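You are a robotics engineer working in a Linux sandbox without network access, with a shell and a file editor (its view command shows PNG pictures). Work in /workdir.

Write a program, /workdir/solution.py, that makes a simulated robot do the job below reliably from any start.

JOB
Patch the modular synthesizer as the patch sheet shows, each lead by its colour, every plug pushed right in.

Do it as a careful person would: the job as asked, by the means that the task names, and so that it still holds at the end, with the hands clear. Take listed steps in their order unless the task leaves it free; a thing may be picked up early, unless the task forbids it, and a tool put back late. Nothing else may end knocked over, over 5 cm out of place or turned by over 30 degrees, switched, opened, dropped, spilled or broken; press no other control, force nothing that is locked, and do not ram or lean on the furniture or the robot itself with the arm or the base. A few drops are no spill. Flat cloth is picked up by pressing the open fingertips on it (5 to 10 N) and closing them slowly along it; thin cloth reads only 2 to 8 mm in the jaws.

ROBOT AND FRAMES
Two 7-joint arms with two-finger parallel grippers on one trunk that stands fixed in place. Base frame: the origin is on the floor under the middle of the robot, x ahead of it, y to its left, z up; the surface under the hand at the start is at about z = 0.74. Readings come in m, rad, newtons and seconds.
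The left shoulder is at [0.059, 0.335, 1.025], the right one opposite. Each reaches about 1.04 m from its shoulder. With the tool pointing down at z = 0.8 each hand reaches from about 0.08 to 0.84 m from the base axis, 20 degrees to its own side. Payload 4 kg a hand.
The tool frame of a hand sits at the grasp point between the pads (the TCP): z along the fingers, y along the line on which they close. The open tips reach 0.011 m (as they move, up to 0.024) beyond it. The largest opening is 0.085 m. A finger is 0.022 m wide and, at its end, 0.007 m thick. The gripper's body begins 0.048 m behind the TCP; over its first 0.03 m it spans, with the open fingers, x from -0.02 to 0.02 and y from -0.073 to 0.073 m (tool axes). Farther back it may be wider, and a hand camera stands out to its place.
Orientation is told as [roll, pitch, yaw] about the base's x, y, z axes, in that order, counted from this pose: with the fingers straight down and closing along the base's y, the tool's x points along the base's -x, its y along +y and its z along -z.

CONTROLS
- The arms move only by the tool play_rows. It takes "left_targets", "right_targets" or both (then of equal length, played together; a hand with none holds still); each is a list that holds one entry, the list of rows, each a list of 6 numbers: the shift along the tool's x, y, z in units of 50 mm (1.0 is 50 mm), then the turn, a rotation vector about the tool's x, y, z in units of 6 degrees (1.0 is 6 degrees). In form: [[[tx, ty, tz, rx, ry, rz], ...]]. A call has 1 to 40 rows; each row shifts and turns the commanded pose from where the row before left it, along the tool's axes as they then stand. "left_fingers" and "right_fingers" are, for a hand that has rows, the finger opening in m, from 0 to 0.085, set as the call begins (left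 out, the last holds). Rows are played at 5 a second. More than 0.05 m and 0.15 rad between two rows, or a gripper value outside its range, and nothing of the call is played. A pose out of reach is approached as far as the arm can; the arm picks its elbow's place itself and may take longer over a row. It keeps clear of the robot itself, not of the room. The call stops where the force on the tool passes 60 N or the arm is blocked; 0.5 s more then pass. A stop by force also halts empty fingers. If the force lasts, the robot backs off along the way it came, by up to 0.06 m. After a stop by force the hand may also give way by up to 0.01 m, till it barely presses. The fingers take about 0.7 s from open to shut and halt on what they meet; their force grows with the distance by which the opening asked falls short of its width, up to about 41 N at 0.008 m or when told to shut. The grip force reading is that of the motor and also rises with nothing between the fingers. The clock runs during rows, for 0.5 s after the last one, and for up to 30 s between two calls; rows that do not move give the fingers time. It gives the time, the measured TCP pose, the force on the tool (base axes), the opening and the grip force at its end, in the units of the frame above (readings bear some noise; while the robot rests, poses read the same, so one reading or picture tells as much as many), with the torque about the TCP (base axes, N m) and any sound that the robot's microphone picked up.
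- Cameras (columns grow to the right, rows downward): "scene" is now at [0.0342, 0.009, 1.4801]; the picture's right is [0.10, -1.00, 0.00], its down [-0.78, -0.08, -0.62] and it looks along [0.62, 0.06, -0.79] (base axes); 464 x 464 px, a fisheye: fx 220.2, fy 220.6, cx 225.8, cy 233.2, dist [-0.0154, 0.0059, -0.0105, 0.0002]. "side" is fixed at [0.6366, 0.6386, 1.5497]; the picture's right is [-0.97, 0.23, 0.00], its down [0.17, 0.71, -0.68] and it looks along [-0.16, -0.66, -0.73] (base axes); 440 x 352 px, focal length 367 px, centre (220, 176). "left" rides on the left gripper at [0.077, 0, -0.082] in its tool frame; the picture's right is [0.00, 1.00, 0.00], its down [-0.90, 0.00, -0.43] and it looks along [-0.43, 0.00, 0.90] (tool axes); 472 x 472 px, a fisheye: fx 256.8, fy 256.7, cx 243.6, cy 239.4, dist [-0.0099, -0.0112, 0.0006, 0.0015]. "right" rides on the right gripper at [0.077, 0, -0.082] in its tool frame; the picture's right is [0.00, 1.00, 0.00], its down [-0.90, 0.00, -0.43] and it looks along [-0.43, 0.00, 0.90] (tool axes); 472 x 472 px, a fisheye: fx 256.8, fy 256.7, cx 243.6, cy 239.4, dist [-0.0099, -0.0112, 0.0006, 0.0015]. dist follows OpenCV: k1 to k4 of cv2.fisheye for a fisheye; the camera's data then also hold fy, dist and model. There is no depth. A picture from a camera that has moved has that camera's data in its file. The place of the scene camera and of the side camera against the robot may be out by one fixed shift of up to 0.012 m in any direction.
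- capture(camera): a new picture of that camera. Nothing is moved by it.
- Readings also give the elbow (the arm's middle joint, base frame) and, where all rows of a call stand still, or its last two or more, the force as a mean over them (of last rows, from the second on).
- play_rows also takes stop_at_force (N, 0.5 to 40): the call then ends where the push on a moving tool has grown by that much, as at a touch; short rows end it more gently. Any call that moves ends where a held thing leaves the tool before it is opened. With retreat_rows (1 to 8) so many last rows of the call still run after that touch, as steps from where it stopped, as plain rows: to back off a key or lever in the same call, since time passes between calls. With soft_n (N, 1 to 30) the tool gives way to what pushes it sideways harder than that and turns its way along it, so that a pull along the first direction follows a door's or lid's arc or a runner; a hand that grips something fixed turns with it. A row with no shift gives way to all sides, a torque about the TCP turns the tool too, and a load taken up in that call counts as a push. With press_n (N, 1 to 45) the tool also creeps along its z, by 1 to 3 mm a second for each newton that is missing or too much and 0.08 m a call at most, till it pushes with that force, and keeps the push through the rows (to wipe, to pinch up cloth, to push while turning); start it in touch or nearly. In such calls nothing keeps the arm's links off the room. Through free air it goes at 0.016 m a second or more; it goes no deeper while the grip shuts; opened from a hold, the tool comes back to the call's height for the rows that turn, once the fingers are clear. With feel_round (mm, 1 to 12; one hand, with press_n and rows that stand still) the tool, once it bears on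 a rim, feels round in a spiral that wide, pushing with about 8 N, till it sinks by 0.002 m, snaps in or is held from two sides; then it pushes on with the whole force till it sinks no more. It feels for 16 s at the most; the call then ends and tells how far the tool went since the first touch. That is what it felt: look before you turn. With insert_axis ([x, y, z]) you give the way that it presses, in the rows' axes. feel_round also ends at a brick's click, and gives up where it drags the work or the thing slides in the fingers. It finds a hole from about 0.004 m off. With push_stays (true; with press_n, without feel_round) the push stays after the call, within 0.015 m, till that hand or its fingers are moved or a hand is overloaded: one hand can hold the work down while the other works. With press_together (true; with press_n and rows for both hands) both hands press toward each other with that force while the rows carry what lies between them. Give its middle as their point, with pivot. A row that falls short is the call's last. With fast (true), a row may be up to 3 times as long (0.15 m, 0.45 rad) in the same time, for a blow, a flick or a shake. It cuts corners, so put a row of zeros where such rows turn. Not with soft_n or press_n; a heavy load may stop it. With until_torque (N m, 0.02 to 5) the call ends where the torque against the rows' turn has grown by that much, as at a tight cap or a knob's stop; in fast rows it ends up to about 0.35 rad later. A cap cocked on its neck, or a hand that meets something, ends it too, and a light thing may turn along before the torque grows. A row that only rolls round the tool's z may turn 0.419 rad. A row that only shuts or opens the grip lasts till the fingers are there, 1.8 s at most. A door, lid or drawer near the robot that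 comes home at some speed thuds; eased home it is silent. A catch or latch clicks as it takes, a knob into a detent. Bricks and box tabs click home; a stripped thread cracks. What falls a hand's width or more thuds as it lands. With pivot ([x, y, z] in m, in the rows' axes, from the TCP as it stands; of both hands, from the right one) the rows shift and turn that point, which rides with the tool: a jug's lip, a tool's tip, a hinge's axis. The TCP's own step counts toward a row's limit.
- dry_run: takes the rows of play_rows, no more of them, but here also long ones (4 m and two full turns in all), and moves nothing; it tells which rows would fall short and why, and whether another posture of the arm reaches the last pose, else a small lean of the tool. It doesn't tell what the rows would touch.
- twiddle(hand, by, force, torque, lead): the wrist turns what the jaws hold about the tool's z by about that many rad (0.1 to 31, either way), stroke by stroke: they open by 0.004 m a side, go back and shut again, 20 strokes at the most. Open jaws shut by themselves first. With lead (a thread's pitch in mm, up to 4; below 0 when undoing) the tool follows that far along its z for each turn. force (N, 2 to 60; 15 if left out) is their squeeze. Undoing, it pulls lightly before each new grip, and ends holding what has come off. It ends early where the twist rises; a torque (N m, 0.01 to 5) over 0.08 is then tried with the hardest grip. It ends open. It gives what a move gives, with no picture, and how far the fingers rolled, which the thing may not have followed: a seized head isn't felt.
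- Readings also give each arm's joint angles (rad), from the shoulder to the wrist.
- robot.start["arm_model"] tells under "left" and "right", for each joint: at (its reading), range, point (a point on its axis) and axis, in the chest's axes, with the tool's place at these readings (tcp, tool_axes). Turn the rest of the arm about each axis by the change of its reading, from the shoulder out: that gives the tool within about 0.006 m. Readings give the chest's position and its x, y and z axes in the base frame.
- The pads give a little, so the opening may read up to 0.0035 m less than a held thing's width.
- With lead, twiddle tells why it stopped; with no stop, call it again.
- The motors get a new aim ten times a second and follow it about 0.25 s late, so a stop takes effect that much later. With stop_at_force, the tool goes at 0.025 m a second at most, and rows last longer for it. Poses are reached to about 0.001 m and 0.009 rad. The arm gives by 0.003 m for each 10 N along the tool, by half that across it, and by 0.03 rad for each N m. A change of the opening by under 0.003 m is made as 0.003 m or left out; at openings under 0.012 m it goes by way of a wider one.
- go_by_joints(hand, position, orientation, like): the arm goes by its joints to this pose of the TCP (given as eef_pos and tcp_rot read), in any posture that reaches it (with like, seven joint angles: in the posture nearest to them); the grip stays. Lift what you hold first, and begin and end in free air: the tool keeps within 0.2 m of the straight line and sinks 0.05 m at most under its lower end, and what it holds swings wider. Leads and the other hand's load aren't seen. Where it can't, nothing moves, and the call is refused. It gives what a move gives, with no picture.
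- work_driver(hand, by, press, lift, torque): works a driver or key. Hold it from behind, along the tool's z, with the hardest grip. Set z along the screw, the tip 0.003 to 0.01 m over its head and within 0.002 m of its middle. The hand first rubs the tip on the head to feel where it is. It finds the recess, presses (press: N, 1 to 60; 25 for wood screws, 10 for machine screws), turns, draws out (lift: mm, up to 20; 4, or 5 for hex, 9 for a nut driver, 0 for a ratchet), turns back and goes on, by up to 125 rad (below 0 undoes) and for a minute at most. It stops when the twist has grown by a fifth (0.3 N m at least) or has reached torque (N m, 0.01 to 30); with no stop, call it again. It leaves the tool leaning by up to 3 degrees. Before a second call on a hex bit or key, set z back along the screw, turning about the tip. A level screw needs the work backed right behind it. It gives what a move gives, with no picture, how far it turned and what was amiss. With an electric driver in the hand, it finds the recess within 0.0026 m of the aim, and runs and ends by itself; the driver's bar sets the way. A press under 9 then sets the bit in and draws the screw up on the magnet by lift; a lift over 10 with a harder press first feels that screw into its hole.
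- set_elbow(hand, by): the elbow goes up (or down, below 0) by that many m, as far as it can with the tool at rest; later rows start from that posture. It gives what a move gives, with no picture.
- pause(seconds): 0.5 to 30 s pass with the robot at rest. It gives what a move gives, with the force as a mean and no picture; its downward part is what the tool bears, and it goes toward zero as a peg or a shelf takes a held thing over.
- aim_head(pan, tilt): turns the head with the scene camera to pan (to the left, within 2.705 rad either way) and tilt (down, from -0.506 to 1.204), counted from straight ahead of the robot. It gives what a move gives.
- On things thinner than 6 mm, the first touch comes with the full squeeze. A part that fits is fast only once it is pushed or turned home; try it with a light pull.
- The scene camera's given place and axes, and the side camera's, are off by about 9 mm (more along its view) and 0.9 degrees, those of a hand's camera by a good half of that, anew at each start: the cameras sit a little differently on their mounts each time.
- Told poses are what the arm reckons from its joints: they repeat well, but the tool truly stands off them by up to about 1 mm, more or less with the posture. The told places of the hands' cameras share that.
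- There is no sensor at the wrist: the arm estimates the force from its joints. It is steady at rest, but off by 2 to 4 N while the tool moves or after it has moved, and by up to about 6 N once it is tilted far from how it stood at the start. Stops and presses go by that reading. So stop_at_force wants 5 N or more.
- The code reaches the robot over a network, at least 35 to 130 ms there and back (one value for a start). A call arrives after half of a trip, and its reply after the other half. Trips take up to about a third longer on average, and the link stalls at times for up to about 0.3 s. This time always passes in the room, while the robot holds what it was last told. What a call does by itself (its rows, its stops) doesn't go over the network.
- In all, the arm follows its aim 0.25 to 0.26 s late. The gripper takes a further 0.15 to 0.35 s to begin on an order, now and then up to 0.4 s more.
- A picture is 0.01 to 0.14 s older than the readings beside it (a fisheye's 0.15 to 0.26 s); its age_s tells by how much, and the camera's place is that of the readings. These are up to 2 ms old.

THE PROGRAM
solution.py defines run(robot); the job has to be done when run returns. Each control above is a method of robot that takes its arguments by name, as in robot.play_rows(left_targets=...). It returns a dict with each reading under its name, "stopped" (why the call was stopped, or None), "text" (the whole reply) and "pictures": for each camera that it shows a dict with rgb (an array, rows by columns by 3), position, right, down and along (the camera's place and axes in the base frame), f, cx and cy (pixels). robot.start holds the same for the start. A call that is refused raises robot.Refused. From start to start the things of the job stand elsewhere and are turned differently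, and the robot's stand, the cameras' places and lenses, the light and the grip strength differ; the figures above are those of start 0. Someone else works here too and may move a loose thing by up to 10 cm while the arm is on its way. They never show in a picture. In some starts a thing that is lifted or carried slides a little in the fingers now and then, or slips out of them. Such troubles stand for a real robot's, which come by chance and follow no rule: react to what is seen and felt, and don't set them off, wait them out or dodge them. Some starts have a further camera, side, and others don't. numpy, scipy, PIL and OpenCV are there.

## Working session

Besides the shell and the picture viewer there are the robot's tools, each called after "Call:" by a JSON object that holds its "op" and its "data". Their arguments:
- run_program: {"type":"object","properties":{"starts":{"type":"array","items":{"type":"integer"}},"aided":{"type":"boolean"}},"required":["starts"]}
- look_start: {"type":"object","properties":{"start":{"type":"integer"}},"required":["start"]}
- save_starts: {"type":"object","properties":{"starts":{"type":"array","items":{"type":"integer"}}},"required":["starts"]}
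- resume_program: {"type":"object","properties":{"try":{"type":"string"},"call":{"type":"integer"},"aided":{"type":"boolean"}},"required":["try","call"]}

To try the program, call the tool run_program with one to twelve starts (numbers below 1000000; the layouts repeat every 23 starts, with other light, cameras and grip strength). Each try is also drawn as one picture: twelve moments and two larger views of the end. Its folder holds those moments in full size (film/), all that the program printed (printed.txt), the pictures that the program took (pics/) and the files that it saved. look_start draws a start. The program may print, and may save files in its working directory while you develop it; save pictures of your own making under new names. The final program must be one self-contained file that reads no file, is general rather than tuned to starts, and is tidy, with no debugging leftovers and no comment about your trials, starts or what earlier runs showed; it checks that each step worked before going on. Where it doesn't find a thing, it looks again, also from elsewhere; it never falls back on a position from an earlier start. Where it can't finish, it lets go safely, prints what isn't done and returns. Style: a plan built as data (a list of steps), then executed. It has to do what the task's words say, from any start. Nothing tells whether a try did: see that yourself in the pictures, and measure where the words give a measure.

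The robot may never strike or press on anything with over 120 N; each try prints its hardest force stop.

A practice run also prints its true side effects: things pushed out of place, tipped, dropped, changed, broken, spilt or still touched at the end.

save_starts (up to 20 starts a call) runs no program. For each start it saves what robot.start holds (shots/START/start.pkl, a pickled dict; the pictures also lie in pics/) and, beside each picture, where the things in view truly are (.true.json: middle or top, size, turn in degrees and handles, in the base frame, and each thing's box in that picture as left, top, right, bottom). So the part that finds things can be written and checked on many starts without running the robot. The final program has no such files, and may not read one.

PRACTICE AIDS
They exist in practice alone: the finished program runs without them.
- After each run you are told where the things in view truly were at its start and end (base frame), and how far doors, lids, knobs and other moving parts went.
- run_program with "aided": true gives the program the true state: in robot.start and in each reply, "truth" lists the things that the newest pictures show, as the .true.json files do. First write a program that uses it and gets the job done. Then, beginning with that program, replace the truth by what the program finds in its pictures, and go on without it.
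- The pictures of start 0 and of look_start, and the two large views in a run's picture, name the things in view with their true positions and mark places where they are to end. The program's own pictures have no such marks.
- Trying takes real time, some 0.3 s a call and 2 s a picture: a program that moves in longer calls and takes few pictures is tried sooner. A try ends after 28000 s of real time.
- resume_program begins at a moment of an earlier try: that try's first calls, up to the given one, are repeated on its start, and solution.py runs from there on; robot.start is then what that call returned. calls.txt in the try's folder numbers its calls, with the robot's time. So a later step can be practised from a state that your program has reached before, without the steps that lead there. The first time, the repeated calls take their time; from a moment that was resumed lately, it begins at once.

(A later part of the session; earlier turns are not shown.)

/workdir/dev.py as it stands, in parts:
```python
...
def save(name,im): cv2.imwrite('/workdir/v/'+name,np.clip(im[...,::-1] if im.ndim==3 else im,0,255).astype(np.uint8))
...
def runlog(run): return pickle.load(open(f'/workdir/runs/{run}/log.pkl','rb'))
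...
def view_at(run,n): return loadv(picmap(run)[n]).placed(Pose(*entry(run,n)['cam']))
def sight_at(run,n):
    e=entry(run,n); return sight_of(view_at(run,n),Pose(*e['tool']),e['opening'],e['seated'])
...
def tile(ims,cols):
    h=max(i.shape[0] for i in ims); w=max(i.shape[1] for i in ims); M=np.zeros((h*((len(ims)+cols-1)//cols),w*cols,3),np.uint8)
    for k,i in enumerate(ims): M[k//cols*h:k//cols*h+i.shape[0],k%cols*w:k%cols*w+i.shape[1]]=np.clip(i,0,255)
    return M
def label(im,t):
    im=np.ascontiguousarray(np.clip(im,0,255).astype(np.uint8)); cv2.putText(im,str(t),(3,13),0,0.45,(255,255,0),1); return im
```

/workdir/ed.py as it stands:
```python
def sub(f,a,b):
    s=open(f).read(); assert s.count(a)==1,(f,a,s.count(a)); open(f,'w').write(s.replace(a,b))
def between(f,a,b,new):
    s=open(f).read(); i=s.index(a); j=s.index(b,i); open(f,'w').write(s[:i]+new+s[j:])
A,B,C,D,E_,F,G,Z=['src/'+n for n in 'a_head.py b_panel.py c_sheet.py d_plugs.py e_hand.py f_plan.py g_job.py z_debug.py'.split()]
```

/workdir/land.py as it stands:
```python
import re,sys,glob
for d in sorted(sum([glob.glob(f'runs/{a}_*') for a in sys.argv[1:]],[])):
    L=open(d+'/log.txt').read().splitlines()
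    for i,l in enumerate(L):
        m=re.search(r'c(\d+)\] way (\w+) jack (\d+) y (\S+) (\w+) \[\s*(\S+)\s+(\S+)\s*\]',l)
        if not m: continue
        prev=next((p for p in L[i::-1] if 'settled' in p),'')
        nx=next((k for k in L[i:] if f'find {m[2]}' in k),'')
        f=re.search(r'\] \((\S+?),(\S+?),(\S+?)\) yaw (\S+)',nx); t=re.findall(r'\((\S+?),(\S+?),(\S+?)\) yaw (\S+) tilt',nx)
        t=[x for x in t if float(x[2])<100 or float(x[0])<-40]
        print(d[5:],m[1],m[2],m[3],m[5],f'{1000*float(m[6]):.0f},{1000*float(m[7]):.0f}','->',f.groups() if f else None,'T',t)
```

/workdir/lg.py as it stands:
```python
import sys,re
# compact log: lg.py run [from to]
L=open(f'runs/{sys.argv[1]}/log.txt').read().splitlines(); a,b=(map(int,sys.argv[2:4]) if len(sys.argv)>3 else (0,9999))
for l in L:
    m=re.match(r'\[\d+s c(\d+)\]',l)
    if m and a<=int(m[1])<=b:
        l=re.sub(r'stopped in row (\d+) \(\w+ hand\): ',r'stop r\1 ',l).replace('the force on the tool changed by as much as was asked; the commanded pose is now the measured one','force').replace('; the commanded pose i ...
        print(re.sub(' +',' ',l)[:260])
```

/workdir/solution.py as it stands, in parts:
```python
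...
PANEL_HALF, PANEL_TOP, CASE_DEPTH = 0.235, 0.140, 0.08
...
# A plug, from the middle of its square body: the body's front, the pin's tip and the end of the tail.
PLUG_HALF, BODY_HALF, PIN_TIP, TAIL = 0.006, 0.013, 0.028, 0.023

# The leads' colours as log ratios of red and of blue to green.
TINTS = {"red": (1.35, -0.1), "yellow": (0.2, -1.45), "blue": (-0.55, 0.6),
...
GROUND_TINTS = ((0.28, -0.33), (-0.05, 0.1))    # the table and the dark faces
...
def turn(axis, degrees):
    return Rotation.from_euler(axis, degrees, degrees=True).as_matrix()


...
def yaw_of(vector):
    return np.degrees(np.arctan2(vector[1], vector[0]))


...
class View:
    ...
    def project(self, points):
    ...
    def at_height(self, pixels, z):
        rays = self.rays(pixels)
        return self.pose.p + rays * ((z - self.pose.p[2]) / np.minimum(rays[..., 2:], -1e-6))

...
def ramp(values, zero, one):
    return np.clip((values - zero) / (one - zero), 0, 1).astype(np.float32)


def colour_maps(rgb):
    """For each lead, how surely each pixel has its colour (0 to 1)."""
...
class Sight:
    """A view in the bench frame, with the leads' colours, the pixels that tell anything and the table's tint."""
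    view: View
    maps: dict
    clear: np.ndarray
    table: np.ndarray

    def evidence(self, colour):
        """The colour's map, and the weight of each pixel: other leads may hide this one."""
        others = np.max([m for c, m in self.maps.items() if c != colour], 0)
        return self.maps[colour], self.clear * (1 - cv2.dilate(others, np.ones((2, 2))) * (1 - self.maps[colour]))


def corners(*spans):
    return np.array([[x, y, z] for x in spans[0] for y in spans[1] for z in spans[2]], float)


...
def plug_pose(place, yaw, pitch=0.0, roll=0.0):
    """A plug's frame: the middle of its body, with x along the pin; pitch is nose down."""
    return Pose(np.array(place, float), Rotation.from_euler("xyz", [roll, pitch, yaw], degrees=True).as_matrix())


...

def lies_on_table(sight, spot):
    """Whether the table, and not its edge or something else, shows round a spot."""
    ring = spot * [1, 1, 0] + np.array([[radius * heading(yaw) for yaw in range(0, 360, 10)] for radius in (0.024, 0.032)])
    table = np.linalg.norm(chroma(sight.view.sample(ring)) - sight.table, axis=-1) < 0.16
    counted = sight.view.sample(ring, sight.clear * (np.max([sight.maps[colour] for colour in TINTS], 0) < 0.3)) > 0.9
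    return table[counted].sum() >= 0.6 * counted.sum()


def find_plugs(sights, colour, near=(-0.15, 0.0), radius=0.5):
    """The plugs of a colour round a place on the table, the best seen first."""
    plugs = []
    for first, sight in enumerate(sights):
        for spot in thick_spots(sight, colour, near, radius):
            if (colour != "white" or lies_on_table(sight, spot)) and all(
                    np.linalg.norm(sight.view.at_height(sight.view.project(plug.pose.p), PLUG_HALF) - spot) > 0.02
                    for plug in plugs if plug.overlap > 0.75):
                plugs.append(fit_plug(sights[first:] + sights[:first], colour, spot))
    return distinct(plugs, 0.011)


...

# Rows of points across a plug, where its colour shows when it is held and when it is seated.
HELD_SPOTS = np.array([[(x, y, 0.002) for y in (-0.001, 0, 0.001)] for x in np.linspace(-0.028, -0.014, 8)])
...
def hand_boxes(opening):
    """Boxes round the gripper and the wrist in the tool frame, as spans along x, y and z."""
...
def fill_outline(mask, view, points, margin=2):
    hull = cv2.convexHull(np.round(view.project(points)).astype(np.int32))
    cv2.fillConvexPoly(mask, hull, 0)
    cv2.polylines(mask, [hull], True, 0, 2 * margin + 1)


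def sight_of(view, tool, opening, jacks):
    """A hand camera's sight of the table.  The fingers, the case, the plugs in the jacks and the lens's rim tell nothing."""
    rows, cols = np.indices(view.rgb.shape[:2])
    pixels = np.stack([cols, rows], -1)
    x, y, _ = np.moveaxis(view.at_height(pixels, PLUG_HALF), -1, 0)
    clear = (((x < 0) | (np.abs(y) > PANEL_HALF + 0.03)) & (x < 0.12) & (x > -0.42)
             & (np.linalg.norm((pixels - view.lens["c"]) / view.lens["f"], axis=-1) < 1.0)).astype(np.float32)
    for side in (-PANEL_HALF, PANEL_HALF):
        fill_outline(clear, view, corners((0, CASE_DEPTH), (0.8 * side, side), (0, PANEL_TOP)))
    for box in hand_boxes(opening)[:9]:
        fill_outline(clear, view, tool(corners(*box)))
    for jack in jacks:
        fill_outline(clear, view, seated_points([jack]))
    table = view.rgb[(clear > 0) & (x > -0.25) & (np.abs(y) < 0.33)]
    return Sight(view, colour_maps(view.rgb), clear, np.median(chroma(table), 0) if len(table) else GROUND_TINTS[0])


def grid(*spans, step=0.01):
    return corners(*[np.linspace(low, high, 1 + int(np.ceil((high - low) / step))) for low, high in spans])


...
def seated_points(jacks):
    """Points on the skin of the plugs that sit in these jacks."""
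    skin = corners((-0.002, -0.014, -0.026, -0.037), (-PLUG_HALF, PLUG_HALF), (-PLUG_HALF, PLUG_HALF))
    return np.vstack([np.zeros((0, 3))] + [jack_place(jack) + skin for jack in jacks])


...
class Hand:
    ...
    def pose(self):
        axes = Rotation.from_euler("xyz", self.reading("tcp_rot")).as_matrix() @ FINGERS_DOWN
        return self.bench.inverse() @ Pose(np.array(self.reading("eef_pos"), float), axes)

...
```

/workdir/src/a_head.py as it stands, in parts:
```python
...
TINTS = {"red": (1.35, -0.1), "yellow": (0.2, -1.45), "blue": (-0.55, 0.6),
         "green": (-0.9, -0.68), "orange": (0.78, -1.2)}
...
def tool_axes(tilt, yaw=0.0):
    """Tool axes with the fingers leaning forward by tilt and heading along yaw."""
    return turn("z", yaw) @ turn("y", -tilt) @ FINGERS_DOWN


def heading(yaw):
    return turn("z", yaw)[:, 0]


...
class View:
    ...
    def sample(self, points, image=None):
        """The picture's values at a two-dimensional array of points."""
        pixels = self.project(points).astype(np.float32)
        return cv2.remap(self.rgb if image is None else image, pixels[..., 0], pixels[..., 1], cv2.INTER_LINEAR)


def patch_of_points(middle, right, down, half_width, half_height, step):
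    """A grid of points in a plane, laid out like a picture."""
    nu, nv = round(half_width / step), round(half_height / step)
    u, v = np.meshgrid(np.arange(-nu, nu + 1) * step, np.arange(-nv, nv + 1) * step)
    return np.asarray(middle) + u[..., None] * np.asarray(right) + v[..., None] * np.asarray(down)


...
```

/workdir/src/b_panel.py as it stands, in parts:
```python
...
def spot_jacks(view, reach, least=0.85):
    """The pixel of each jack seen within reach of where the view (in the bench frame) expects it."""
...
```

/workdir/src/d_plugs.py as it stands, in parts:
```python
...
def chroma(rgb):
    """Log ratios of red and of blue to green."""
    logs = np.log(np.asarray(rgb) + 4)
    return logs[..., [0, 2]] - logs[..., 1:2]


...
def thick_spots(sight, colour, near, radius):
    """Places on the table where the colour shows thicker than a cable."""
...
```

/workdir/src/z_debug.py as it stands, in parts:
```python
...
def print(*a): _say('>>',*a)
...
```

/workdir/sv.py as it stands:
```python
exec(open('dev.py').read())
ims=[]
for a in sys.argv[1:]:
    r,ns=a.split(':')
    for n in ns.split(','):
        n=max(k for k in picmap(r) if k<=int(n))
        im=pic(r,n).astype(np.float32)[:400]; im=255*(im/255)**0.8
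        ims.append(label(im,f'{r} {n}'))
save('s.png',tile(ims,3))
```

View /workdir/v/s.png

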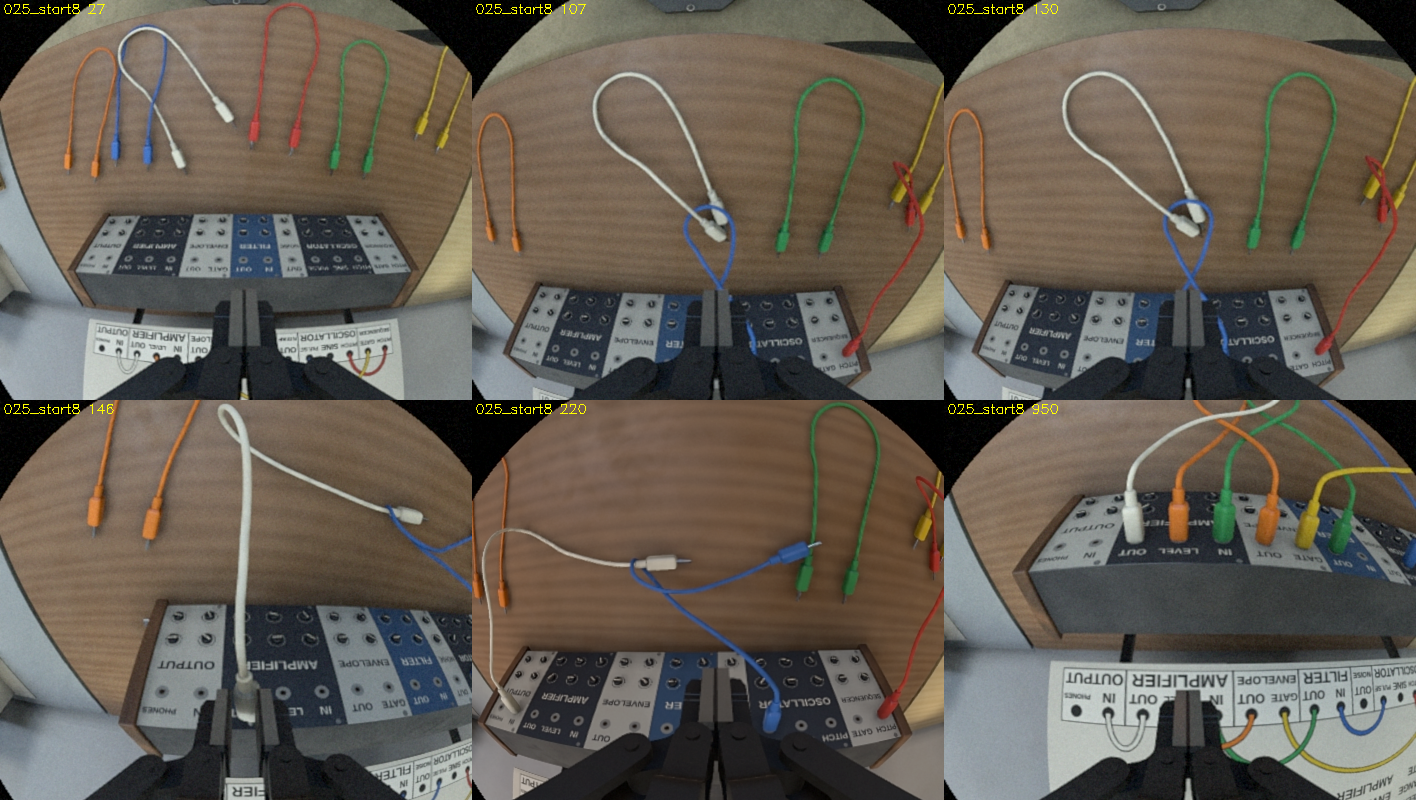

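```bash
cd /workdir && cat > t16.py <<'E'
exec(open('dev.py').read())
ims=[]
for r in sys.argv[1:]:
    e=next(e for e in runlog(r) if e['kind']=='find'); s=sight_at(r,e['ns'][0])
    points = patch_of_points((-0.15, -0.02, 0.003), (0, 1, 0), (1, 0, 0), 0.4, 0.15, 0.00125)
    im=s.view.sample(points); ims.append(label(im*130/np.median(im[...,0]),r))
save('s.png',tile(ims,3))
E
python t16.py $(for k in 6 7 8 9 10 11 12 13 14 15 16 17; do echo 025_start$k; done)
```

```text
(no output)
```

View /workdir/v/s.png

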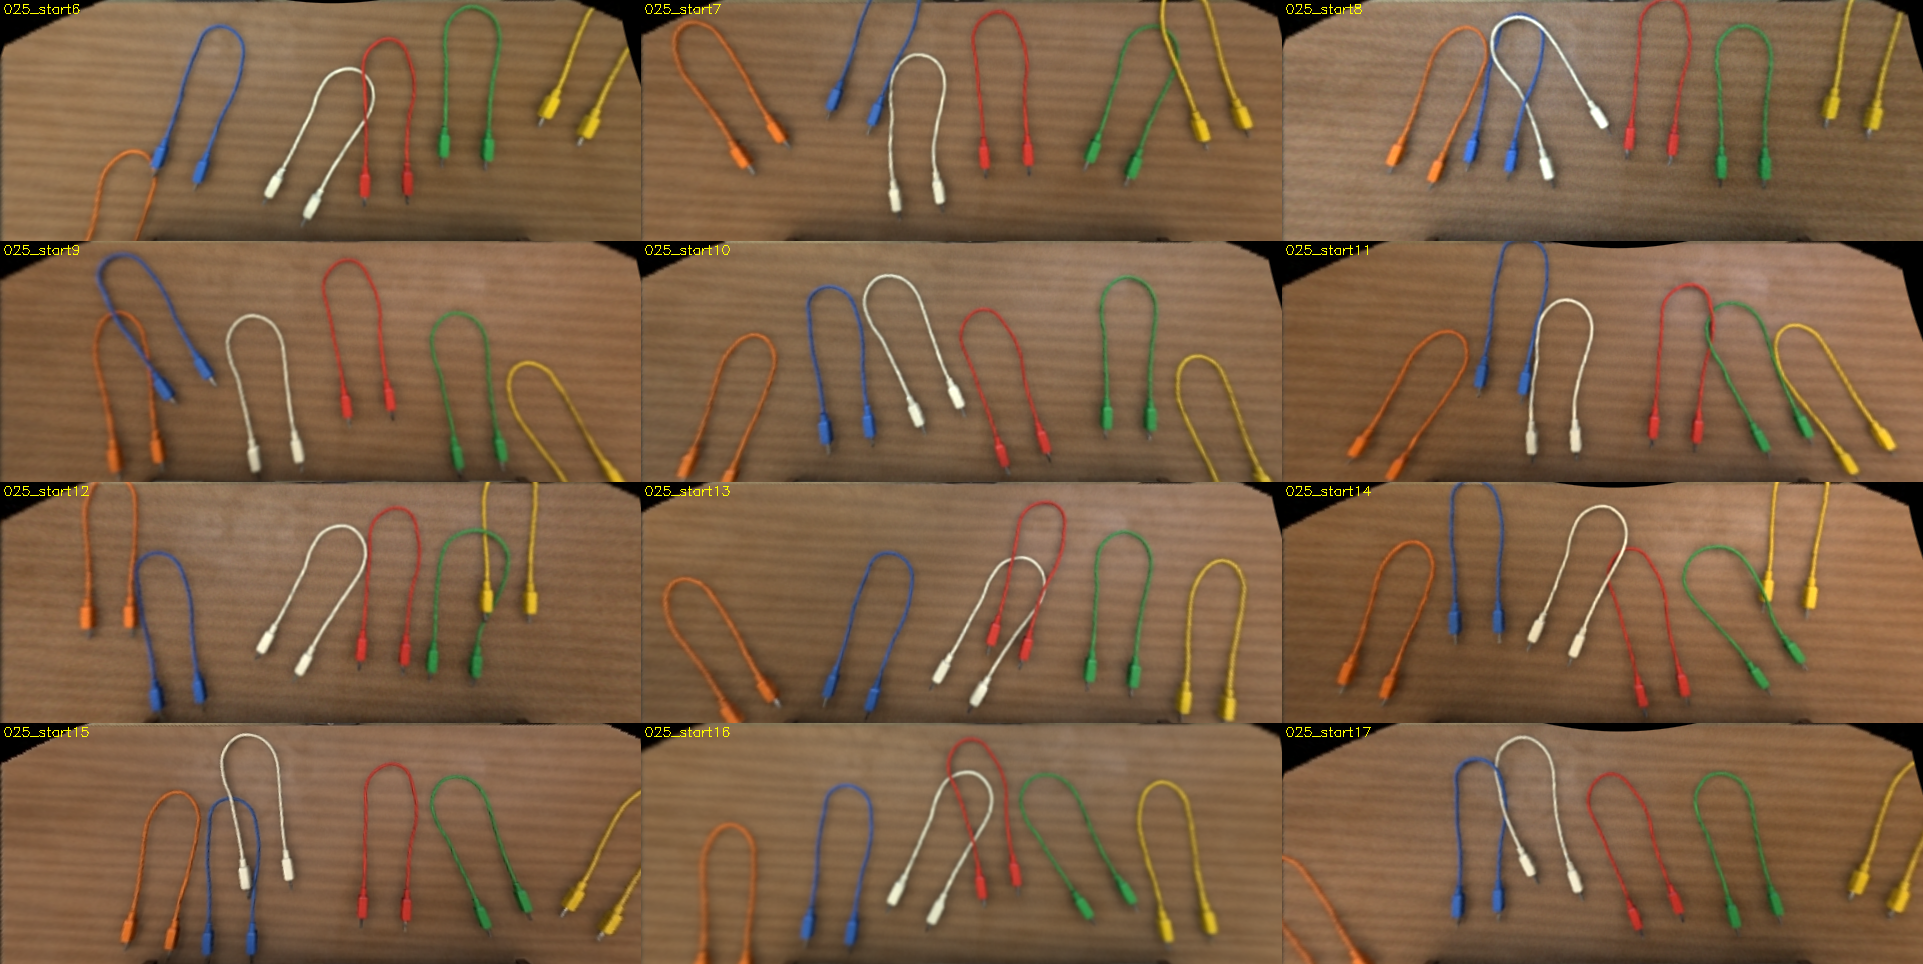

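```bash
cd /workdir && for k in 6 7 9 10 11 12 13 14 15 16; do echo "== $k"; grep -E '>>|way |pop|thud' runs/025_start$k/log.txt | grep -v 'all leads' | sed -E 's/^\[[0-9]+s (c[0-9]+)\]/\1/; s/the fingers //; s/ the / /g; s/way ([a-z])[a-z]+ jack ([0-9]+) y \S+ (l|d)[a-z]+ .*cost/\1\2\3/; s/ +play.*heard.: .([a-z]+).*/ \1/' | cut -c1-70 | tr '\n' ';'; echo; done; python land.py 025 | tr -d "'" | grep lift | grep -v start8 | cut -c9-
```

```text
== 6
c30 w12l 5.2;c55 g7d 0.0;c99 r0l 4.5;c146 b6d 1.2;c181 >> white lead is not where it was expected;c190 >> lay anew white;c196 pop;c196 w12l 3.2;c247 y1d 0.8;c291 o11d 3.8;c305 >> lay anew orange;c311 pop;c311 o11l 11.3;
== 7
c39 r0l 3.8;c65 b6d 0.0;c109 w13d 2.0;c151 g7d 1.2;c191 >> met something beside red plug;c204 >> met something beside red plug;c217 >> met something beside red plug;c218 >> lay anew red;c224 pop;c224 r2l 3.3;c268 y1d 0.4;c313 o11d 0.8;
== 9
c39 r0l 3.7;c65 b6d 0.3;c107 w12l 3.0;c159 >> met something beside green plug;c174 g7l 3.3;c242 y1d 2.7;c256 >> lay anew yellow;c262 pop;c262 y1l 9.4;c311 o11l 4.9;
== 10
c39 r0l 5.2;c63 b6d 2.1;c105 w12d 0.0;c149 g7d 1.2;c209 >> red plug does not go into its jack;c249 y1d 2.4;c298 o11d 1.1;
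== 11
c39 r0l 4.7;c65 b6d 0.0;c106 w12l 6.0;c171 g7d 0.8;c241 y1d 0.4;c284 o11d 0.8;
== 12
c39 r0l 5.3;c66 b6l 2.7;c112 w12d 0.8;c156 g7l 5.3;c203 y8d 1.9;c205 >> left hand did not get where it was sent: out of reach;c224 y8d 5.8;c246 >> yellow plug does not go into its jack;c264 y1l 6.1;c304 >> red lead is not where it was expected;c313 >> lay anew red;c319 pop;c319 r0l 7.1;c365 o11d 0.8;
== 13
c39 g10l 6.3;c63 r0d 0.0;c108 b6l 3.0;c154 w12l 5.1;c223 >> lay anew green;c229 pop;c229 g7l 3.3;c277 y1d 2.0;c319 o11d 0.8;
== 14
c39 r0l 6.7;c63 b6d 0.2;c105 w13d 0.0;c147 g7d 0.8;c192 y8d 1.9;c194 >> left hand did not get where it was sent: out of reach;c212 y8d 7.3;c254 >> red lead is not where it was expected;c263 >> lay anew red;c269 pop;c269 r0l 7.1;c287 >> red lead is not where it was expected;c298 >> lay anew red;c304 pop;c304 r2l 7.2;c322 >> red lead is not where it was expected;c323 >> lay anew red;c329 pop;c329 r2l 9.4;c376 o11d 0.8;
== 15
c39 r2l 5.2;c63 b4l 2.3;c110 w13d 0.0;c153 o11l 5.7;c199 g7d 1.5;c261 y1d 0.4;
== 16
c39 r0l 6.2;c65 b4l 2.6;c112 w13d 1.7;c153 g7d 2.9;c208 y1d 1.5;c254 >> lay anew red;c260 pop;c260 r0l 7.1;c326 o11d 0.8;
t10 39 red 0 lift -140,320 -> (-144.9, 287.2, 8.3, 12.4) T [(-141.3, 290.3, 8.0, -110)]
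t11 39 red 0 lift -140,320 -> (-136.5, 344.9, 5.0, 95.8) T [(-138.7, 344.7, 6.0, 74)]
t11 106 white 12 lift -100,-40 -> (-156.2, -34.4, 15.3, 71.4) T [(-153.3, -30.2, 13.0, -137)]
t12 39 red 0 lift -100,320 -> None T [(-236.6, 84.4, 8.0, 78)]
t12 66 blue 6 lift -140,-110 -> (-157.3, -114.7, 7.4, -82.0) T [(-156.4, -116.0, 8.0, -82)]
t12 156 green 7 lift -100,-80 -> (-131.9, -73.3, 7.5, -60.8) T [(-131.1, -74.5, 8.0, -60)]
t12 264 yellow 1 lift -100,260 -> (-149.5, 262.9, 6.5, 33.2) T [(-143.1, 265.7, 6.0, -148)]
t12 319 red 0 lift -100,290 -> (-124.4, 252.2, 6.8, -2.2) T [(-121.7, 250.5, 6.0, 20)]
t13 39 green 10 lift -100,-230 -> (-172.7, -199.4, 8.6, -70.6) T [(-171.9, -199.9, 6.0, -71)]
t13 108 blue 6 lift -100,-80 -> (-147.9, -71.8, 6.4, -86.9) T [(-150.6, -75.5, 6.0, 2)]
t13 154 white 12 lift -100,-40 -> (-153.8, -8.0, 11.9, 63.7) T [(-151.7, -9.6, 9.0, 63)]
t13 229 green 7 lift -100,-80 -> (-143.6, -76.2, 8.1, -34.9) T [(-143.2, -77.1, 8.0, -34)]
t14 39 red 0 lift -100,320 -> None T [(-206.6, 12.3, 9.0, 12)]
t14 269 red 0 lift -100,290 -> None T [(-81.2, 16.4, 17.0, 63)]
t14 304 red 2 lift -100,260 -> None T [(-88.6, 13.8, 6.0, -4)]
t14 329 red 2 lift -100,290 -> (-95.9, 243.5, 5.9, 40.7) T [(-92.1, 245.7, 6.0, -179)]
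t15 39 red 2 lift -140,260 -> (-141.4, 224.5, 5.7, 78.4) T [(-143.7, 225.5, 7.0, 81)]
t15 63 blue 4 lift -100,10 -> (-109.6, 19.6, 5.3, -59.2) T [(-107.4, 18.5, 6.0, 169)]
t15 153 orange 11 lift -100,-40 -> (-119.5, -25.5, 6.8, 62.5) T []
t16 39 red 0 lift -100,320 -> (-260.1, 155.0, 9.3, 158.1) T [(-260.2, 155.0, 7.0, 158)]
t16 65 blue 4 lift -100,10 -> (-122.9, -7.3, 7.6, -51.1) T [(-123.1, -7.1, 8.0, -50)]
t16 260 red 0 lift -100,290 -> (-178.2, 152.7, 4.7, -128.9) T [(-178.2, 152.8, 6.0, -162)]
t17 39 red 0 lift -100,320 -> (-121.3, 333.6, 7.9, 53.7) T [(-121.7, 333.9, 9.0, 53)]
t6 30 white 12 lift -140,-260 -> None T [(-169.4, 40.3, 8.0, -147)]
t6 99 red 0 lift -100,100 -> (-121.0, 88.5, 7.5, -66.9) T [(-121.4, 88.1, 8.0, -66)]
t6 196 white 12 lift -140,-290 -> (-133.2, -250.0, 6.4, -92.2) T [(-133.6, -250.7, 6.0, -96)]
t6 311 orange 11 lift -100,-260 -> (-116.9, -248.3, 6.8, -85.3) T []
t7 39 red 0 lift -100,320 -> (-135.0, 318.3, 6.6, 58.3) T [(-136.3, 321.6, 6.0, -33)]
t7 224 red 2 lift -100,230 -> (-100.1, 227.0, 8.5, 102.0) T [(-100.8, 227.7, 8.0, 105)]
t9 39 red 0 lift -140,320 -> (-149.9, 352.8, 5.5, 87.8) T [(-150.9, 352.5, 6.0, 88)]
t9 107 white 12 lift -100,-40 -> (-126.8, -46.9, 6.8, 93.4) T [(-126.9, -46.5, 6.0, 101)]
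t9 174 green 7 lift -100,-80 -> (-88.4, -66.5, 8.6, -94.5) T [(-87.5, -66.1, 8.0, -96)]
t9 262 yellow 1 lift -100,290 -> (-97.6, 271.5, 6.4, 78.6) T [(-98.3, 272.4, 6.0, 83)]
t9 311 orange 11 lift -100,-260 -> (-119.8, -239.7, 5.9, -71.3) T []
```

```bash
cd /workdir && python lg.py 025_start7 180 217 | grep -v 'find.*\[[0-9]*\]' | cut -c1-200; python lg.py 025_start12 196 262 | grep -v 'find.*\[[0-9]*\]' | cut -c1-230;  python lg.py 025_start10 190 235 | grep -v 'find.*\[[0-9]*\]' | cut -c1-200; python sv.py 025_start7:185,211 025_start12:195,226 025_start10:187,195
```

```text
[330s c187] find red [183, 185, 187] (-135.0,318.3,6.6) y58.3 p1.8 ov 0.88 TRUE (-14.0,209.9,108.0) y-0 t0 | (-136.3,321.6,6.0) y-33 t2
[330s c187] settled (-135.0,318.3,6.0) y58.3 p-0.0 crowded
[330s c187] pick left red lean 16.0 cost 0.6 q [-0.7 0.7 -0.7 1.6 -2.6 -0.8 -0.2]
[343s c191] play row 5 (left hand): F (-134.6,317.0,11.7) y58.1 p0.0 [-1 0 1] TRUE (-14.0,209.9,108.0) y-0 t0
[343s c191] >> the fingers met something beside the red plug
[353s c200] find red [196, 198, 200] (-134.6,317.9,5.7) y58.8 p0.1 ov 0.89 TRUE (-14.0,209.9,108.0) y-0 t0 | (-136.3,321.5,6.0) y-32 t2
[353s c200] settled (-134.6,317.9,6.0) y58.8 p-0.0 crowded
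[353s c200] pick left red lean 16.0 cost 1.7 q [-0.7 0.6 -0.7 1.7 -2.7 -0.8 -0.2]
[366s c204] play row 5 (left hand): F (-135.4,316.2,11.4) y58.7 p0.1 [-1 0 2] TRUE (-14.0,209.9,108.0) y-0 t0
[366s c204] >> the fingers met something beside the red plug
[376s c213] find red [209, 211, 213] (-135.0,318.0,6.3) y59.0 p-0.3 ov 0.89 TRUE (-14.0,209.9,108.0) y-0 t0 | (-136.3,321.5,6.0) y-32 t2
[376s c213] settled (-135.0,318.0,6.0) y59.0 p-0.0 crowded
[376s c213] pick left red lean 16.0 cost 2.6 q [-0.7 0.6 -0.6 1.7 -2.7 -0.7 -0.1]
[389s c217] play row 5 (left hand): F (-136.1,316.5,12.9) y39.1 p0.2 [0 0 1] TRUE (-14.0,209.9,108.0) y-0 t0
[389s c217] >> the fingers met something beside the red plug
[380s c197] find yellow [193, 195, 197] (-159.6,180.9,7.9) y-3.3 p-6.6 ov 0.86 | (-152.4,238.9,7.7) y-2.2 p-5.7 ov 0.85 TRUE (-148.9,238.5,6.0) y-2 t0 | (-156.2,179.7,6.0) y-4 t0
[380s c197] settled (-152.4,238.9,6.0) y-2.2 p0.0 
[380s c197] settled (-159.6,180.9,6.0) y-3.3 p0.0 
[380s c197] pick left yellow lean 22.0 cost 0.0 q [-0.6 0.6 -0.8 1.8 -2.5 -0.8 -0.6]
[393s c202] gripped 0.012 tool err [-0.4 0.4 -0. ]
[396s c203] way yellow jack 8 y -0.03 direct [-0.1424 0.18 ] cost 1.9
[400s c205] >> the left hand did not get where it was sent: out of reach
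[428s c218] find yellow [214, 216, 218] (-156.3,194.5,6.3) y57.0 p-3.4 ov 0.88 | (-124.1,124.5,11.5) y15.5 p3.6 ov 0.84 TRUE (-151.0,198.4,6.0) y-130 t0 | (-117.4,121.9,9.0) y102 t13
[428s c218] settled (-156.3,194.5,6.0) y57.0 p-0.0 
[428s c218] settled (-124.1,124.5,6.0) y15.5 p-0.0 
[428s c218] pick left yellow lean 22.0 cost 0.1 q [-0.4 0.6 -0.7 1.8 -2.5 -0.8 -0.6]
[441s c223] gripped 0.012 tool err [-0.6 0.6 -0.1]
[444s c224] way yellow jack 8 y -0.03 direct [-0.1463 0.18 ] cost 5.8
[446s c226] share yellow 0.75 TRUE (-140.6,99.1,7.0) y-165 t7 | (-46.1,-32.0,143.0) y0 t12
[452s c229] play press (-29.4,-30.6,109.2) y-0.1 p-0.1 [-17 2 4] TRUE (-25.1,-31.1,112.0) y0 t11
[461s c235] play press (-30.2,-31.0,103.9) y-0.1 p0.1 [-17 2 3] TRUE (-26.1,-32.1,107.0) y0 t12
[469s c240] play press (-26.2,-30.1,110.1) y0.1 p0.6 [-17 3 4] TRUE (-22.1,-31.1,113.0) y0 t12
[470s c241] play press (-24.5,-30.1,107.4) y0.2 p-4.2 [-23 4 3] TRUE (-21.1,-31.2,111.0) y0 t7
[472s c242] play press (-24.4,-30.4,109.4) y0.1 p5.4 [-20 4 0] TRUE (-21.1,-31.2,112.0) y0 t11
[475s c243] play press (-18.0,-29.9,102.9) y0.1 p-8.5 [-24 4 0] TRUE (-15.1,-31.2,107.0) y0 t-3
[478s c244] play press (-18.2,-30.2,105.9) y0.0 p10.9 [-25 5 -4] TRUE (-15.1,-31.2,109.0) y0 t3
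[482s c245] play press (-14.1,-30.1,102.8) y-0.0 p-13.4 [-27 6 2] TRUE (-15.1,-31.2,107.0) y0 t-3
[484s c246] >> the yellow plug does not go into its jack
[502s c258] find yellow [254, 256, 258] (-150.4,158.6,5.5) y62.8 p-4.2 ov 0.88 | (-150.0,107.8,7.3) y-24.6 p-5.9 ov 0.83 | (-161.7,114.1,6.3) y149.7 p1.8 ov 0.70 TRUE (-146.6,162.6,6.0) y-118 t-1 | (-142.7,104.4,8.0) y156 t0
[502s c258] settled (-150.4,158.6,6.0) y62.8 p-0.0 
[502s c258] settled (-150.0,107.8,6.0) y-24.6 p0.0 
[502s c258] pick left yellow lean 22.0 cost 2.9 q [-0.2 0.5 -0.6 1.8 -2.6 -0.7 -0.6]
[333s c190] gripped 0.0119 tool err [0.5 0.5 0. ]
[337s c193] share red 1.0 TRUE (-14.6,210.0,108.0) y0 t0 | (-34.6,150.0,141.0) y0 t-1
[345s c198] play press (-36.6,148.6,96.2) y-0.0 p1.9 [-17 3 -3] TRUE (-14.6,210.0,108.0) y0 t0 | (-24.6,149.0,103.0) y0 t-32
[352s c203] play press (-22.4,150.0,99.6) y-0.2 p0.0 [-12 2 -6] TRUE (-14.6,210.0,108.0) y0 t0 | (-14.6,150.0,112.0) y0 t-64
[353s c204] play press (-13.7,149.9,96.2) y-0.1 p-4.6 [-16 1 -5] TRUE (-14.6,210.0,108.0) y0 t0 | (-9.6,150.0,110.0) y0 t-83
[355s c205] play press (-12.6,149.5,97.7) y0.0 p5.6 [-19 2 -5] TRUE (-14.6,210.0,108.0) y0 t0 | (-9.6,149.0,110.0) y0 t-87
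[358s c206] play press (-10.1,149.3,95.6) y-0.0 p-8.6 [-23 2 -1] TRUE (-14.6,210.0,108.0) y0 t0 | (-10.6,149.0,109.0) y0 t-81
[361s c207] play press (-10.8,149.2,99.4) y-0.2 p11.0 [-24 4 -4] TRUE (-14.6,210.0,108.0) y0 t0 | (-8.6,149.0,112.0) y0 t-89
[365s c208] play press (-9.3,149.0,95.7) y-0.3 p-13.4 [-27 0 -1] TRUE (-14.6,210.0,108.0) y0 t0 | (-12.6,149.0,109.0) y0 t-73
[366s c209] >> the red plug does not go into its jack
[372s c211] play row 7 (left hand): F (-144.7,285.8,16.9) y12.4 p-0.2 [1 2 4] TRUE (-14.6,210.0,108.0) y0 t0
[384s c221] find red [217, 219, 221] (-173.5,267.2,8.7) y-129.6 p17.0 ov 0.87 | (-161.2,276.4,8.6) y36.1 p2.1 ov 0.70 TRUE (-14.6,210.0,108.0) y0 t0 | (-174.8,268.0,11.0) y-122 t12
[384s c221] settled (-173.5,267.2,10.8) y-129.6 p19.0 crowded
[384s c221] pick left red lean 16.0 cost 6.7 q [-0.5 0.5 -0.7 1.9 -2.6 -0.7 -0.5]
[400s c226] gripped 0.0119 tool err [0.3 0.6 0.3]
[406s c229] share red 1.0 TRUE (-14.6,210.0,108.0) y0 t0 | (-49.6,149.0,139.0) y-1 t0
[414s c234] play press {'heard': 'snap'} (-15.1,150.3,108.5) y0.3 p0.2 [-17 5 6] TRUE (-14.6,210.0,108.0) y0 t0 | (-14.6,150.0,108.0) y0 t1
```

View /workdir/v/s.png

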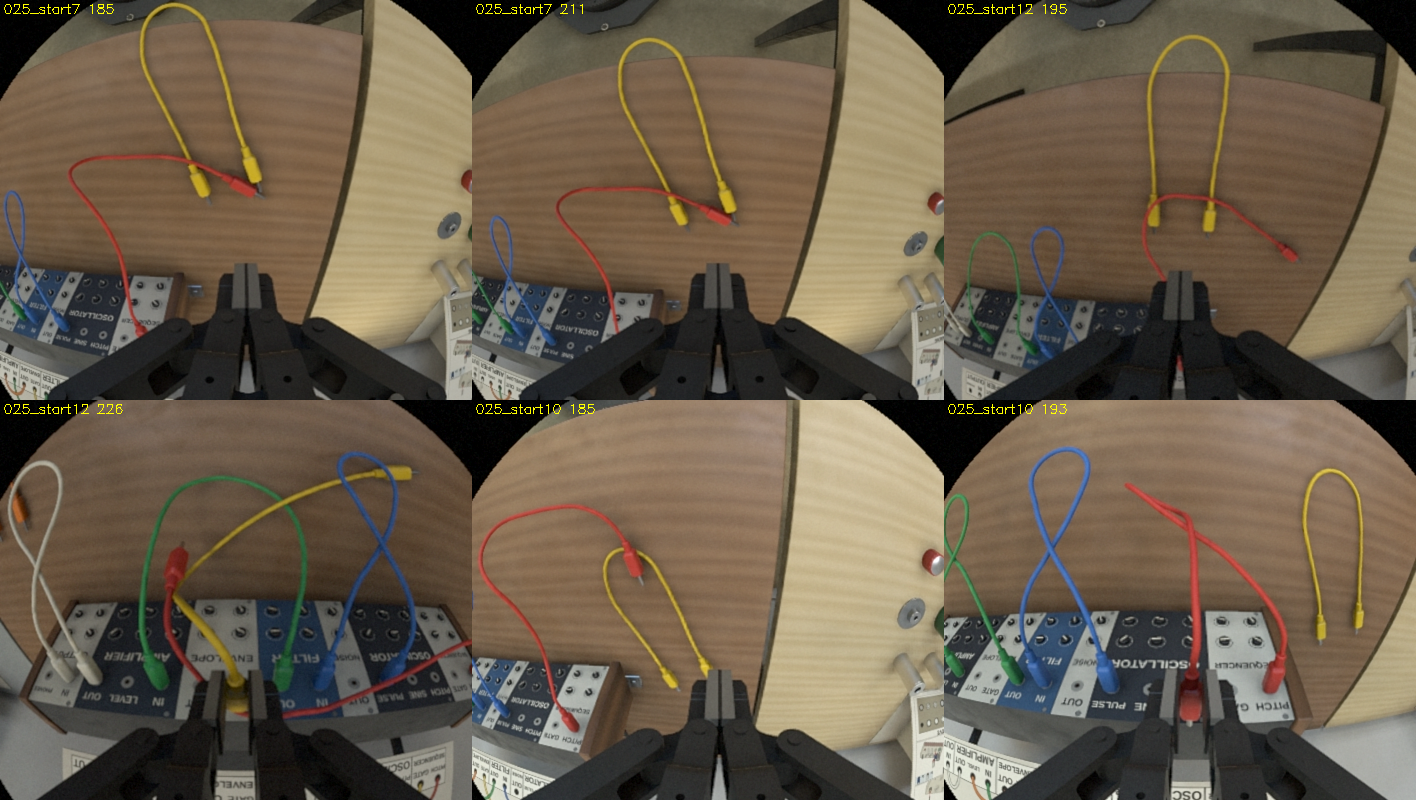

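```bash
cd /workdir && python lg.py 025_start17 640 668 | cut -c1-220; cat > t17.py <<'E'
exec(open('dev.py').read())
r='025_start17'
for e in runlog(r):
    if e['kind']=='find' and 640<e['ns'][0]<665 and len(e['ns'])==1:
        s=sight_at(r,e['ns'][0])
        for spot in thick_spots(s,'white',(-0.15,0),0.5):
            ring = spot * [1, 1, 0] + np.array([[radius * heading(yaw) for yaw in range(0, 360, 10)] for radius in (0.024, 0.032)])
            table = np.linalg.norm(chroma(s.view.sample(ring)) - s.table, axis=-1) < 0.16
            counted = s.view.sample(ring, s.clear * (np.max([s.maps[colour] for colour in TINTS], 0) < 0.3)) > 0.9
            print(e['ns'],spot[:2],s.table,table[counted].sum(),counted.sum())
import collections
for r in ['025_start%d'%k for k in (6,7,8,9,10,11,12,17)]:
    ns=sorted({e['n'] for e in runlog(r) if e['kind']=='share' and len(e['rows'])==16})[-3:]
    print(r,[(n,sorted(spot_jacks(view_at(r,n),0.003,0.8))) for n in ns])
E
python t17.py
```

```text
[1140s c641] find white [641] (-89.7,-443.2,6.0) y-165.3 p0.0 ov 0.78 | (-26.7,-6.9,6.0) y98.9 p-0.0 ov 0.73 TRUE (-22.3,-4.8,6.0) y-64 t0 | (-29.2,-20.8,6.0) y-67 t1
[1150s c648] find white [644, 646, 648] TRUE (-21.5,-4.3,6.0) y-64 t0 | (-28.4,-20.3,6.0) y-67 t1
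[1150s c648] >> the white lead is not where it was expected
[1154s c651] find white [651] (-27.0,-14.8,6.0) y-85.4 p0.0 ov 0.70 TRUE (-21.5,-4.3,6.0) y-64 t0 | (-28.4,-20.3,6.0) y-67 t1
[1157s c653] find white [653] (-28.1,-8.1,6.0) y99.7 p0.0 ov 0.76 | (-137.1,-439.4,6.0) y-15.6 p-0.0 ov 0.73 TRUE (-21.5,-4.3,6.0) y-64 t0 | (-28.4,-20.3,6.0) y-67 t1
[1159s c655] find white [655] (-27.4,-15.1,6.0) y-84.7 p-0.0 ov 0.69 TRUE (-21.5,-4.3,6.0) y-64 t0 | (-28.4,-20.3,6.0) y-67 t1
[1167s c658] find white [658] (-28.6,-15.2,6.0) y101.3 p-0.0 ov 0.66 TRUE (-22.3,-4.8,6.0) y-64 t0 | (-29.2,-20.8,6.0) y-67 t1
[1170s c660] find white [660] (-90.3,-441.3,6.0) y-164.4 p0.0 ov 0.75 | (-27.2,-7.0,6.0) y98.5 p-0.0 ov 0.72 TRUE (-22.3,-4.8,6.0) y-64 t0 | (-29.2,-20.8,6.0) y-67 t1
[1180s c667] find white [663, 665, 667] TRUE (-21.5,-4.3,6.0) y-64 t0 | (-28.4,-20.3,6.0) y-67 t1
[1180s c667] >> the white lead is not where it was expected
[641] [-0.025 -0.017] [ 0.3011 -0.3567] 43 68
[641] [-0.083 -0.441] [ 0.3011 -0.3567] 26 48
[641] [-0.022 -0.001] [ 0.3011 -0.3567] 40 63
[641] [-0.067 -0.438] [ 0.3011 -0.3567] 28 65
[641] [-0.098 -0.435] [ 0.3011 -0.3567] 28 43
[641] [-0.022 -0.033] [ 0.3011 -0.3567] 48 66
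[651] [-0.028 -0.021] [ 0.2481 -0.299 ] 29 40
[651] [-0.024  0.001] [ 0.2481 -0.299 ] 25 45
[651] [-0.118 -0.443] [ 0.2481 -0.299 ] 22 72
[651] [-0.118  0.067] [ 0.2481 -0.299 ] 58 72
[651] [-0.051  0.028] [ 0.2481 -0.299 ] 33 44
[651] [-0.102 -0.441] [ 0.2481 -0.299 ] 24 72
[653] [-0.027 -0.013] [ 0.2456 -0.2917] 29 47
[653] [-0.024  0.003] [ 0.2456 -0.2917] 26 43
[653] [-0.142 -0.437] [ 0.2456 -0.2917] 28 47
[653] [-0.125 -0.437] [ 0.2456 -0.2917] 28 59
[653] [-0.109 -0.434] [ 0.2456 -0.2917] 30 72
[653] [-0.158 -0.435] [ 0.2456 -0.2917] 26 38
[655] [-0.031 -0.006] [ 0.2567 -0.3102] 23 52
[655] [-0.122 -0.443] [ 0.2567 -0.3102] 22 72
[655] [-0.147 -0.442] [ 0.2567 -0.3102] 24 72
[655] [-0.106 -0.44 ] [ 0.2567 -0.3102] 25 72
[655] [-0.023 -0.025] [ 0.2567 -0.3102] 29 48
[655] [-0.163 -0.441] [ 0.2567 -0.3102] 24 72
[658] [-0.027 -0.02 ] [ 0.2814 -0.3234] 41 54
[658] [-0.035 -0.006] [ 0.2814 -0.3234] 35 58
[658] [-0.024 -0.036] [ 0.2814 -0.3234] 43 56
[660] [-0.025 -0.016] [ 0.3001 -0.3548] 45 67
[660] [-0.096 -0.436] [ 0.3001 -0.3548] 28 45
[660] [-0.08  -0.438] [ 0.3001 -0.3548] 26 54
[660] [-0.022  0.   ] [ 0.3001 -0.3548] 39 63
[660] [-0.023 -0.032] [ 0.3001 -0.3548] 50 66
[660] [-0.064 -0.434] [ 0.3001 -0.3548] 30 72
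025_start6 [(347, [3]), (349, []), (351, [])]
025_start7 [(346, [3]), (348, []), (350, [])]
025_start8 [(948, [5, 6]), (950, [13]), (952, [3, 5, 6])]
025_start9 [(349, [3, 5]), (351, []), (353, [])]
025_start10 [(332, [3, 5]), (334, []), (336, [])]
025_start11 [(316, []), (318, []), (320, [])]
025_start12 [(396, [3, 5]), (398, []), (400, [])]
025_start17 [(1014, []), (1396, [3, 5]), (1398, [5])]
```

```bash
cd /workdir && cp solution.py /tmp/sol_025.py && cp -r src /tmp/src_025 && python - <<'E'
from ed import *
# ---- table edges
sub(D,'''    """A view in the bench frame, with the leads' colours, the pixels that tell anything and the table's tint."""''','''    """A view in the bench frame, with the leads' colours and the pixels that tell anything."""''')
sub(D,'''    table: np.ndarray
''','')
between(D,'def lies_on_table','def find_plugs','')
sub(D,'''            if (colour != "white" or lies_on_table(sight, spot)) and all(
                    np.linalg.norm(sight.view.at_height(sight.view.project(plug.pose.p), PLUG_HALF) - spot) > 0.02
                    for plug in plugs if plug.overlap > 0.75):''','''            if all(np.linalg.norm(sight.view.at_height(sight.view.project(plug.pose.p), PLUG_HALF) - spot) > 0.02
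                   for plug in plugs if plug.overlap > 0.75):''')
between(E_,'def sight_of','def grid','''def table_edges(tints, ys):
    """How far the table reaches to the right and to the left, from the tints of pixels at these values of y."""
    middle = tints[np.abs(ys) < PANEL_HALF + 0.1]
    wood = np.linalg.norm(tints - (np.median(middle, 0) if len(middle) else GROUND_TINTS[0]), axis=-1) < 0.16
    strips = np.linspace(-0.6, 0.6, 121)
    (seen, _), (wooden, _) = np.histogram(ys, strips), np.histogram(ys[wood], strips)
    other = strips[:-1][(seen > 60) & (wooden < 0.25 * seen)]
    return other[other < -PANEL_HALF - 0.1].max(initial=-0.6) + 0.015, other[other > PANEL_HALF + 0.1].min(initial=0.6) - 0.005


def sight_of(view, tool, opening, jacks):
    """A hand camera's sight of the table.  The fingers, the case, the plugs in the jacks and the lens's rim tell nothing."""
    rows, cols = np.indices(view.rgb.shape[:2])
    pixels, maps = np.stack([cols, rows], -1), colour_maps(view.rgb)
    x, y, _ = np.moveaxis(view.at_height(pixels, PLUG_HALF), -1, 0)
    clear = (((x < 0) | (np.abs(y) > PANEL_HALF + 0.03)) & (x < 0.12) & (x > -0.42)
             & (np.linalg.norm((pixels - view.lens["c"]) / view.lens["f"], axis=-1) < 1.0)).astype(np.float32)
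    for side in (-PANEL_HALF, PANEL_HALF):
        fill_outline(clear, view, corners((0, CASE_DEPTH), (0.8 * side, side), (0, PANEL_TOP)))
    for box in hand_boxes(opening)[:9]:
        fill_outline(clear, view, tool(corners(*box)))
    for jack in jacks:
        fill_outline(clear, view, seated_points([jack]))
    bare = (clear > 0) & (x > -0.25) & (np.max([maps[colour] for colour in TINTS], 0) < 0.3)
    right, left = table_edges(chroma(view.rgb[bare]), y[bare])
    return Sight(view, maps, clear * (right < y) * (y < left))


''')
# ---- cable spots
sub(D,'''# Rows of points across a plug''','''def clear_stretches(sights, colour, near):
    """Where a lead's cable lies on the table with nothing beside or over it, as (quality from 0 to 1, pose along it)."""
    step, found = 0.0015, []
    points = patch_of_points((-0.15, near[1], CABLE), (0, 1, 0), (1, 0, 0), 0.25, 0.14, step)
    own = np.min([cv2.dilate(sight.view.sample(points, sight.maps[colour] * sight.clear), np.ones((3, 3))) for sight in sights], 0)
    busy = np.mean([sight.view.sample(points, np.max(list(sight.maps.values()), 0) * sight.clear) for sight in sights], 0)
    offsets = patch_of_points((0, 0), (0, 1), (1, 0), 0.027, 0.027, step)
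    for yaw in range(-90, 90, 15):
        along, across = np.abs(np.moveaxis(offsets @ turn("z", yaw)[:2, :2], -1, 0))
        line, sides = (np.float32((along < 0.014) & part) for part in (across < 0.001, (0.0055 < across) & (across < 0.022)))
        quality = cv2.filter2D(ramp(own, 0.1, 0.5), -1, line / line.sum()) - 5 * cv2.filter2D(busy, -1, sides / sides.sum())
        quality = cv2.GaussianBlur(quality, (0, 0), 1)
        peaks = (quality > 0.4) & (quality == cv2.dilate(quality, np.ones((7, 7))))
        found += [(value, plug_pose(place, yaw)) for value, place in zip(quality[peaks], points[peaks])]
    return found


# Rows of points across a plug''')
sub(A,'''PLUG_HALF, BODY_HALF, PIN_TIP, TAIL = 0.006, 0.013, 0.028, 0.023
''','''PLUG_HALF, BODY_HALF, PIN_TIP, TAIL = 0.006, 0.013, 0.028, 0.023
CABLE = 0.002                       # the radius of a lead's cable
''')
E
cat > t18.py <<'E'
exec(open('dev.py').read())
ims=[]
for a in sys.argv[1:]:
    r,n=a.split(':'); n=int(n)
    e=max((e for e in runlog(r) if e['kind']=='find' and max(e['ns'])<=n and len(e['ns'])==3),key=lambda e:max(e['ns']))
    sights=[sight_at(r,k) for k in e['ns']]; near=e['args'][0]
    f=sorted(clear_stretches(sights,e['colour'],near),key=lambda t:-t[0])
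    print(a,e['colour'],len(f),[(round(float(q),2),(1000*p.p[:2]).round().tolist(),round(yaw_of(p.R[:,0]))) for q,p in f[:3]])
    s=sights[1]; im=np.ascontiguousarray(np.clip(s.view.rgb*(0.6+0.6*s.clear[...,None]),0,255).astype(np.uint8))
    for q,p in f[:25]:
        u=s.view.project(p([[0,-0.012,0],[0,0.012,0]])).astype(int); cv2.line(im,tuple(u[0].tolist()),tuple(u[1].tolist()),(255,0,255) if q>f[0][0]-0.05 else (0,255,255),1)
    ims.append(label(im[:330],a))
save('s.png',tile(ims,3))
E
python t18.py 025_start17:124 025_start8:132 025_start8:60 025_start12:258 025_start17:58 025_start2:0 2>&1 | tail -8
```

```text
025_start12:258 yellow 19 [(0.97, [-204.0, 26.0], 60), (0.96, [-198.0, 39.0], 75), (0.93, [-208.0, 18.0], 45)]
025_start17:58 blue 26 [(0.95, [-132.0, -198.0], 0), (0.95, [-102.0, -198.0], 0), (0.95, [-208.0, -202.0], 0)]
Traceback (most recent call last):
  File "/workdir/t18.py", line 5, in <module>
    e=max((e for e in runlog(r) if e['kind']=='find' and max(e['ns'])<=n and len(e['ns'])==3),key=lambda e:max(e['ns']))
                      ~~~~~~^^^
  File "<string>", line 16, in runlog
FileNotFoundError: [Errno 2] No such file or directory: '/workdir/runs/025_start2/log.pkl'
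```

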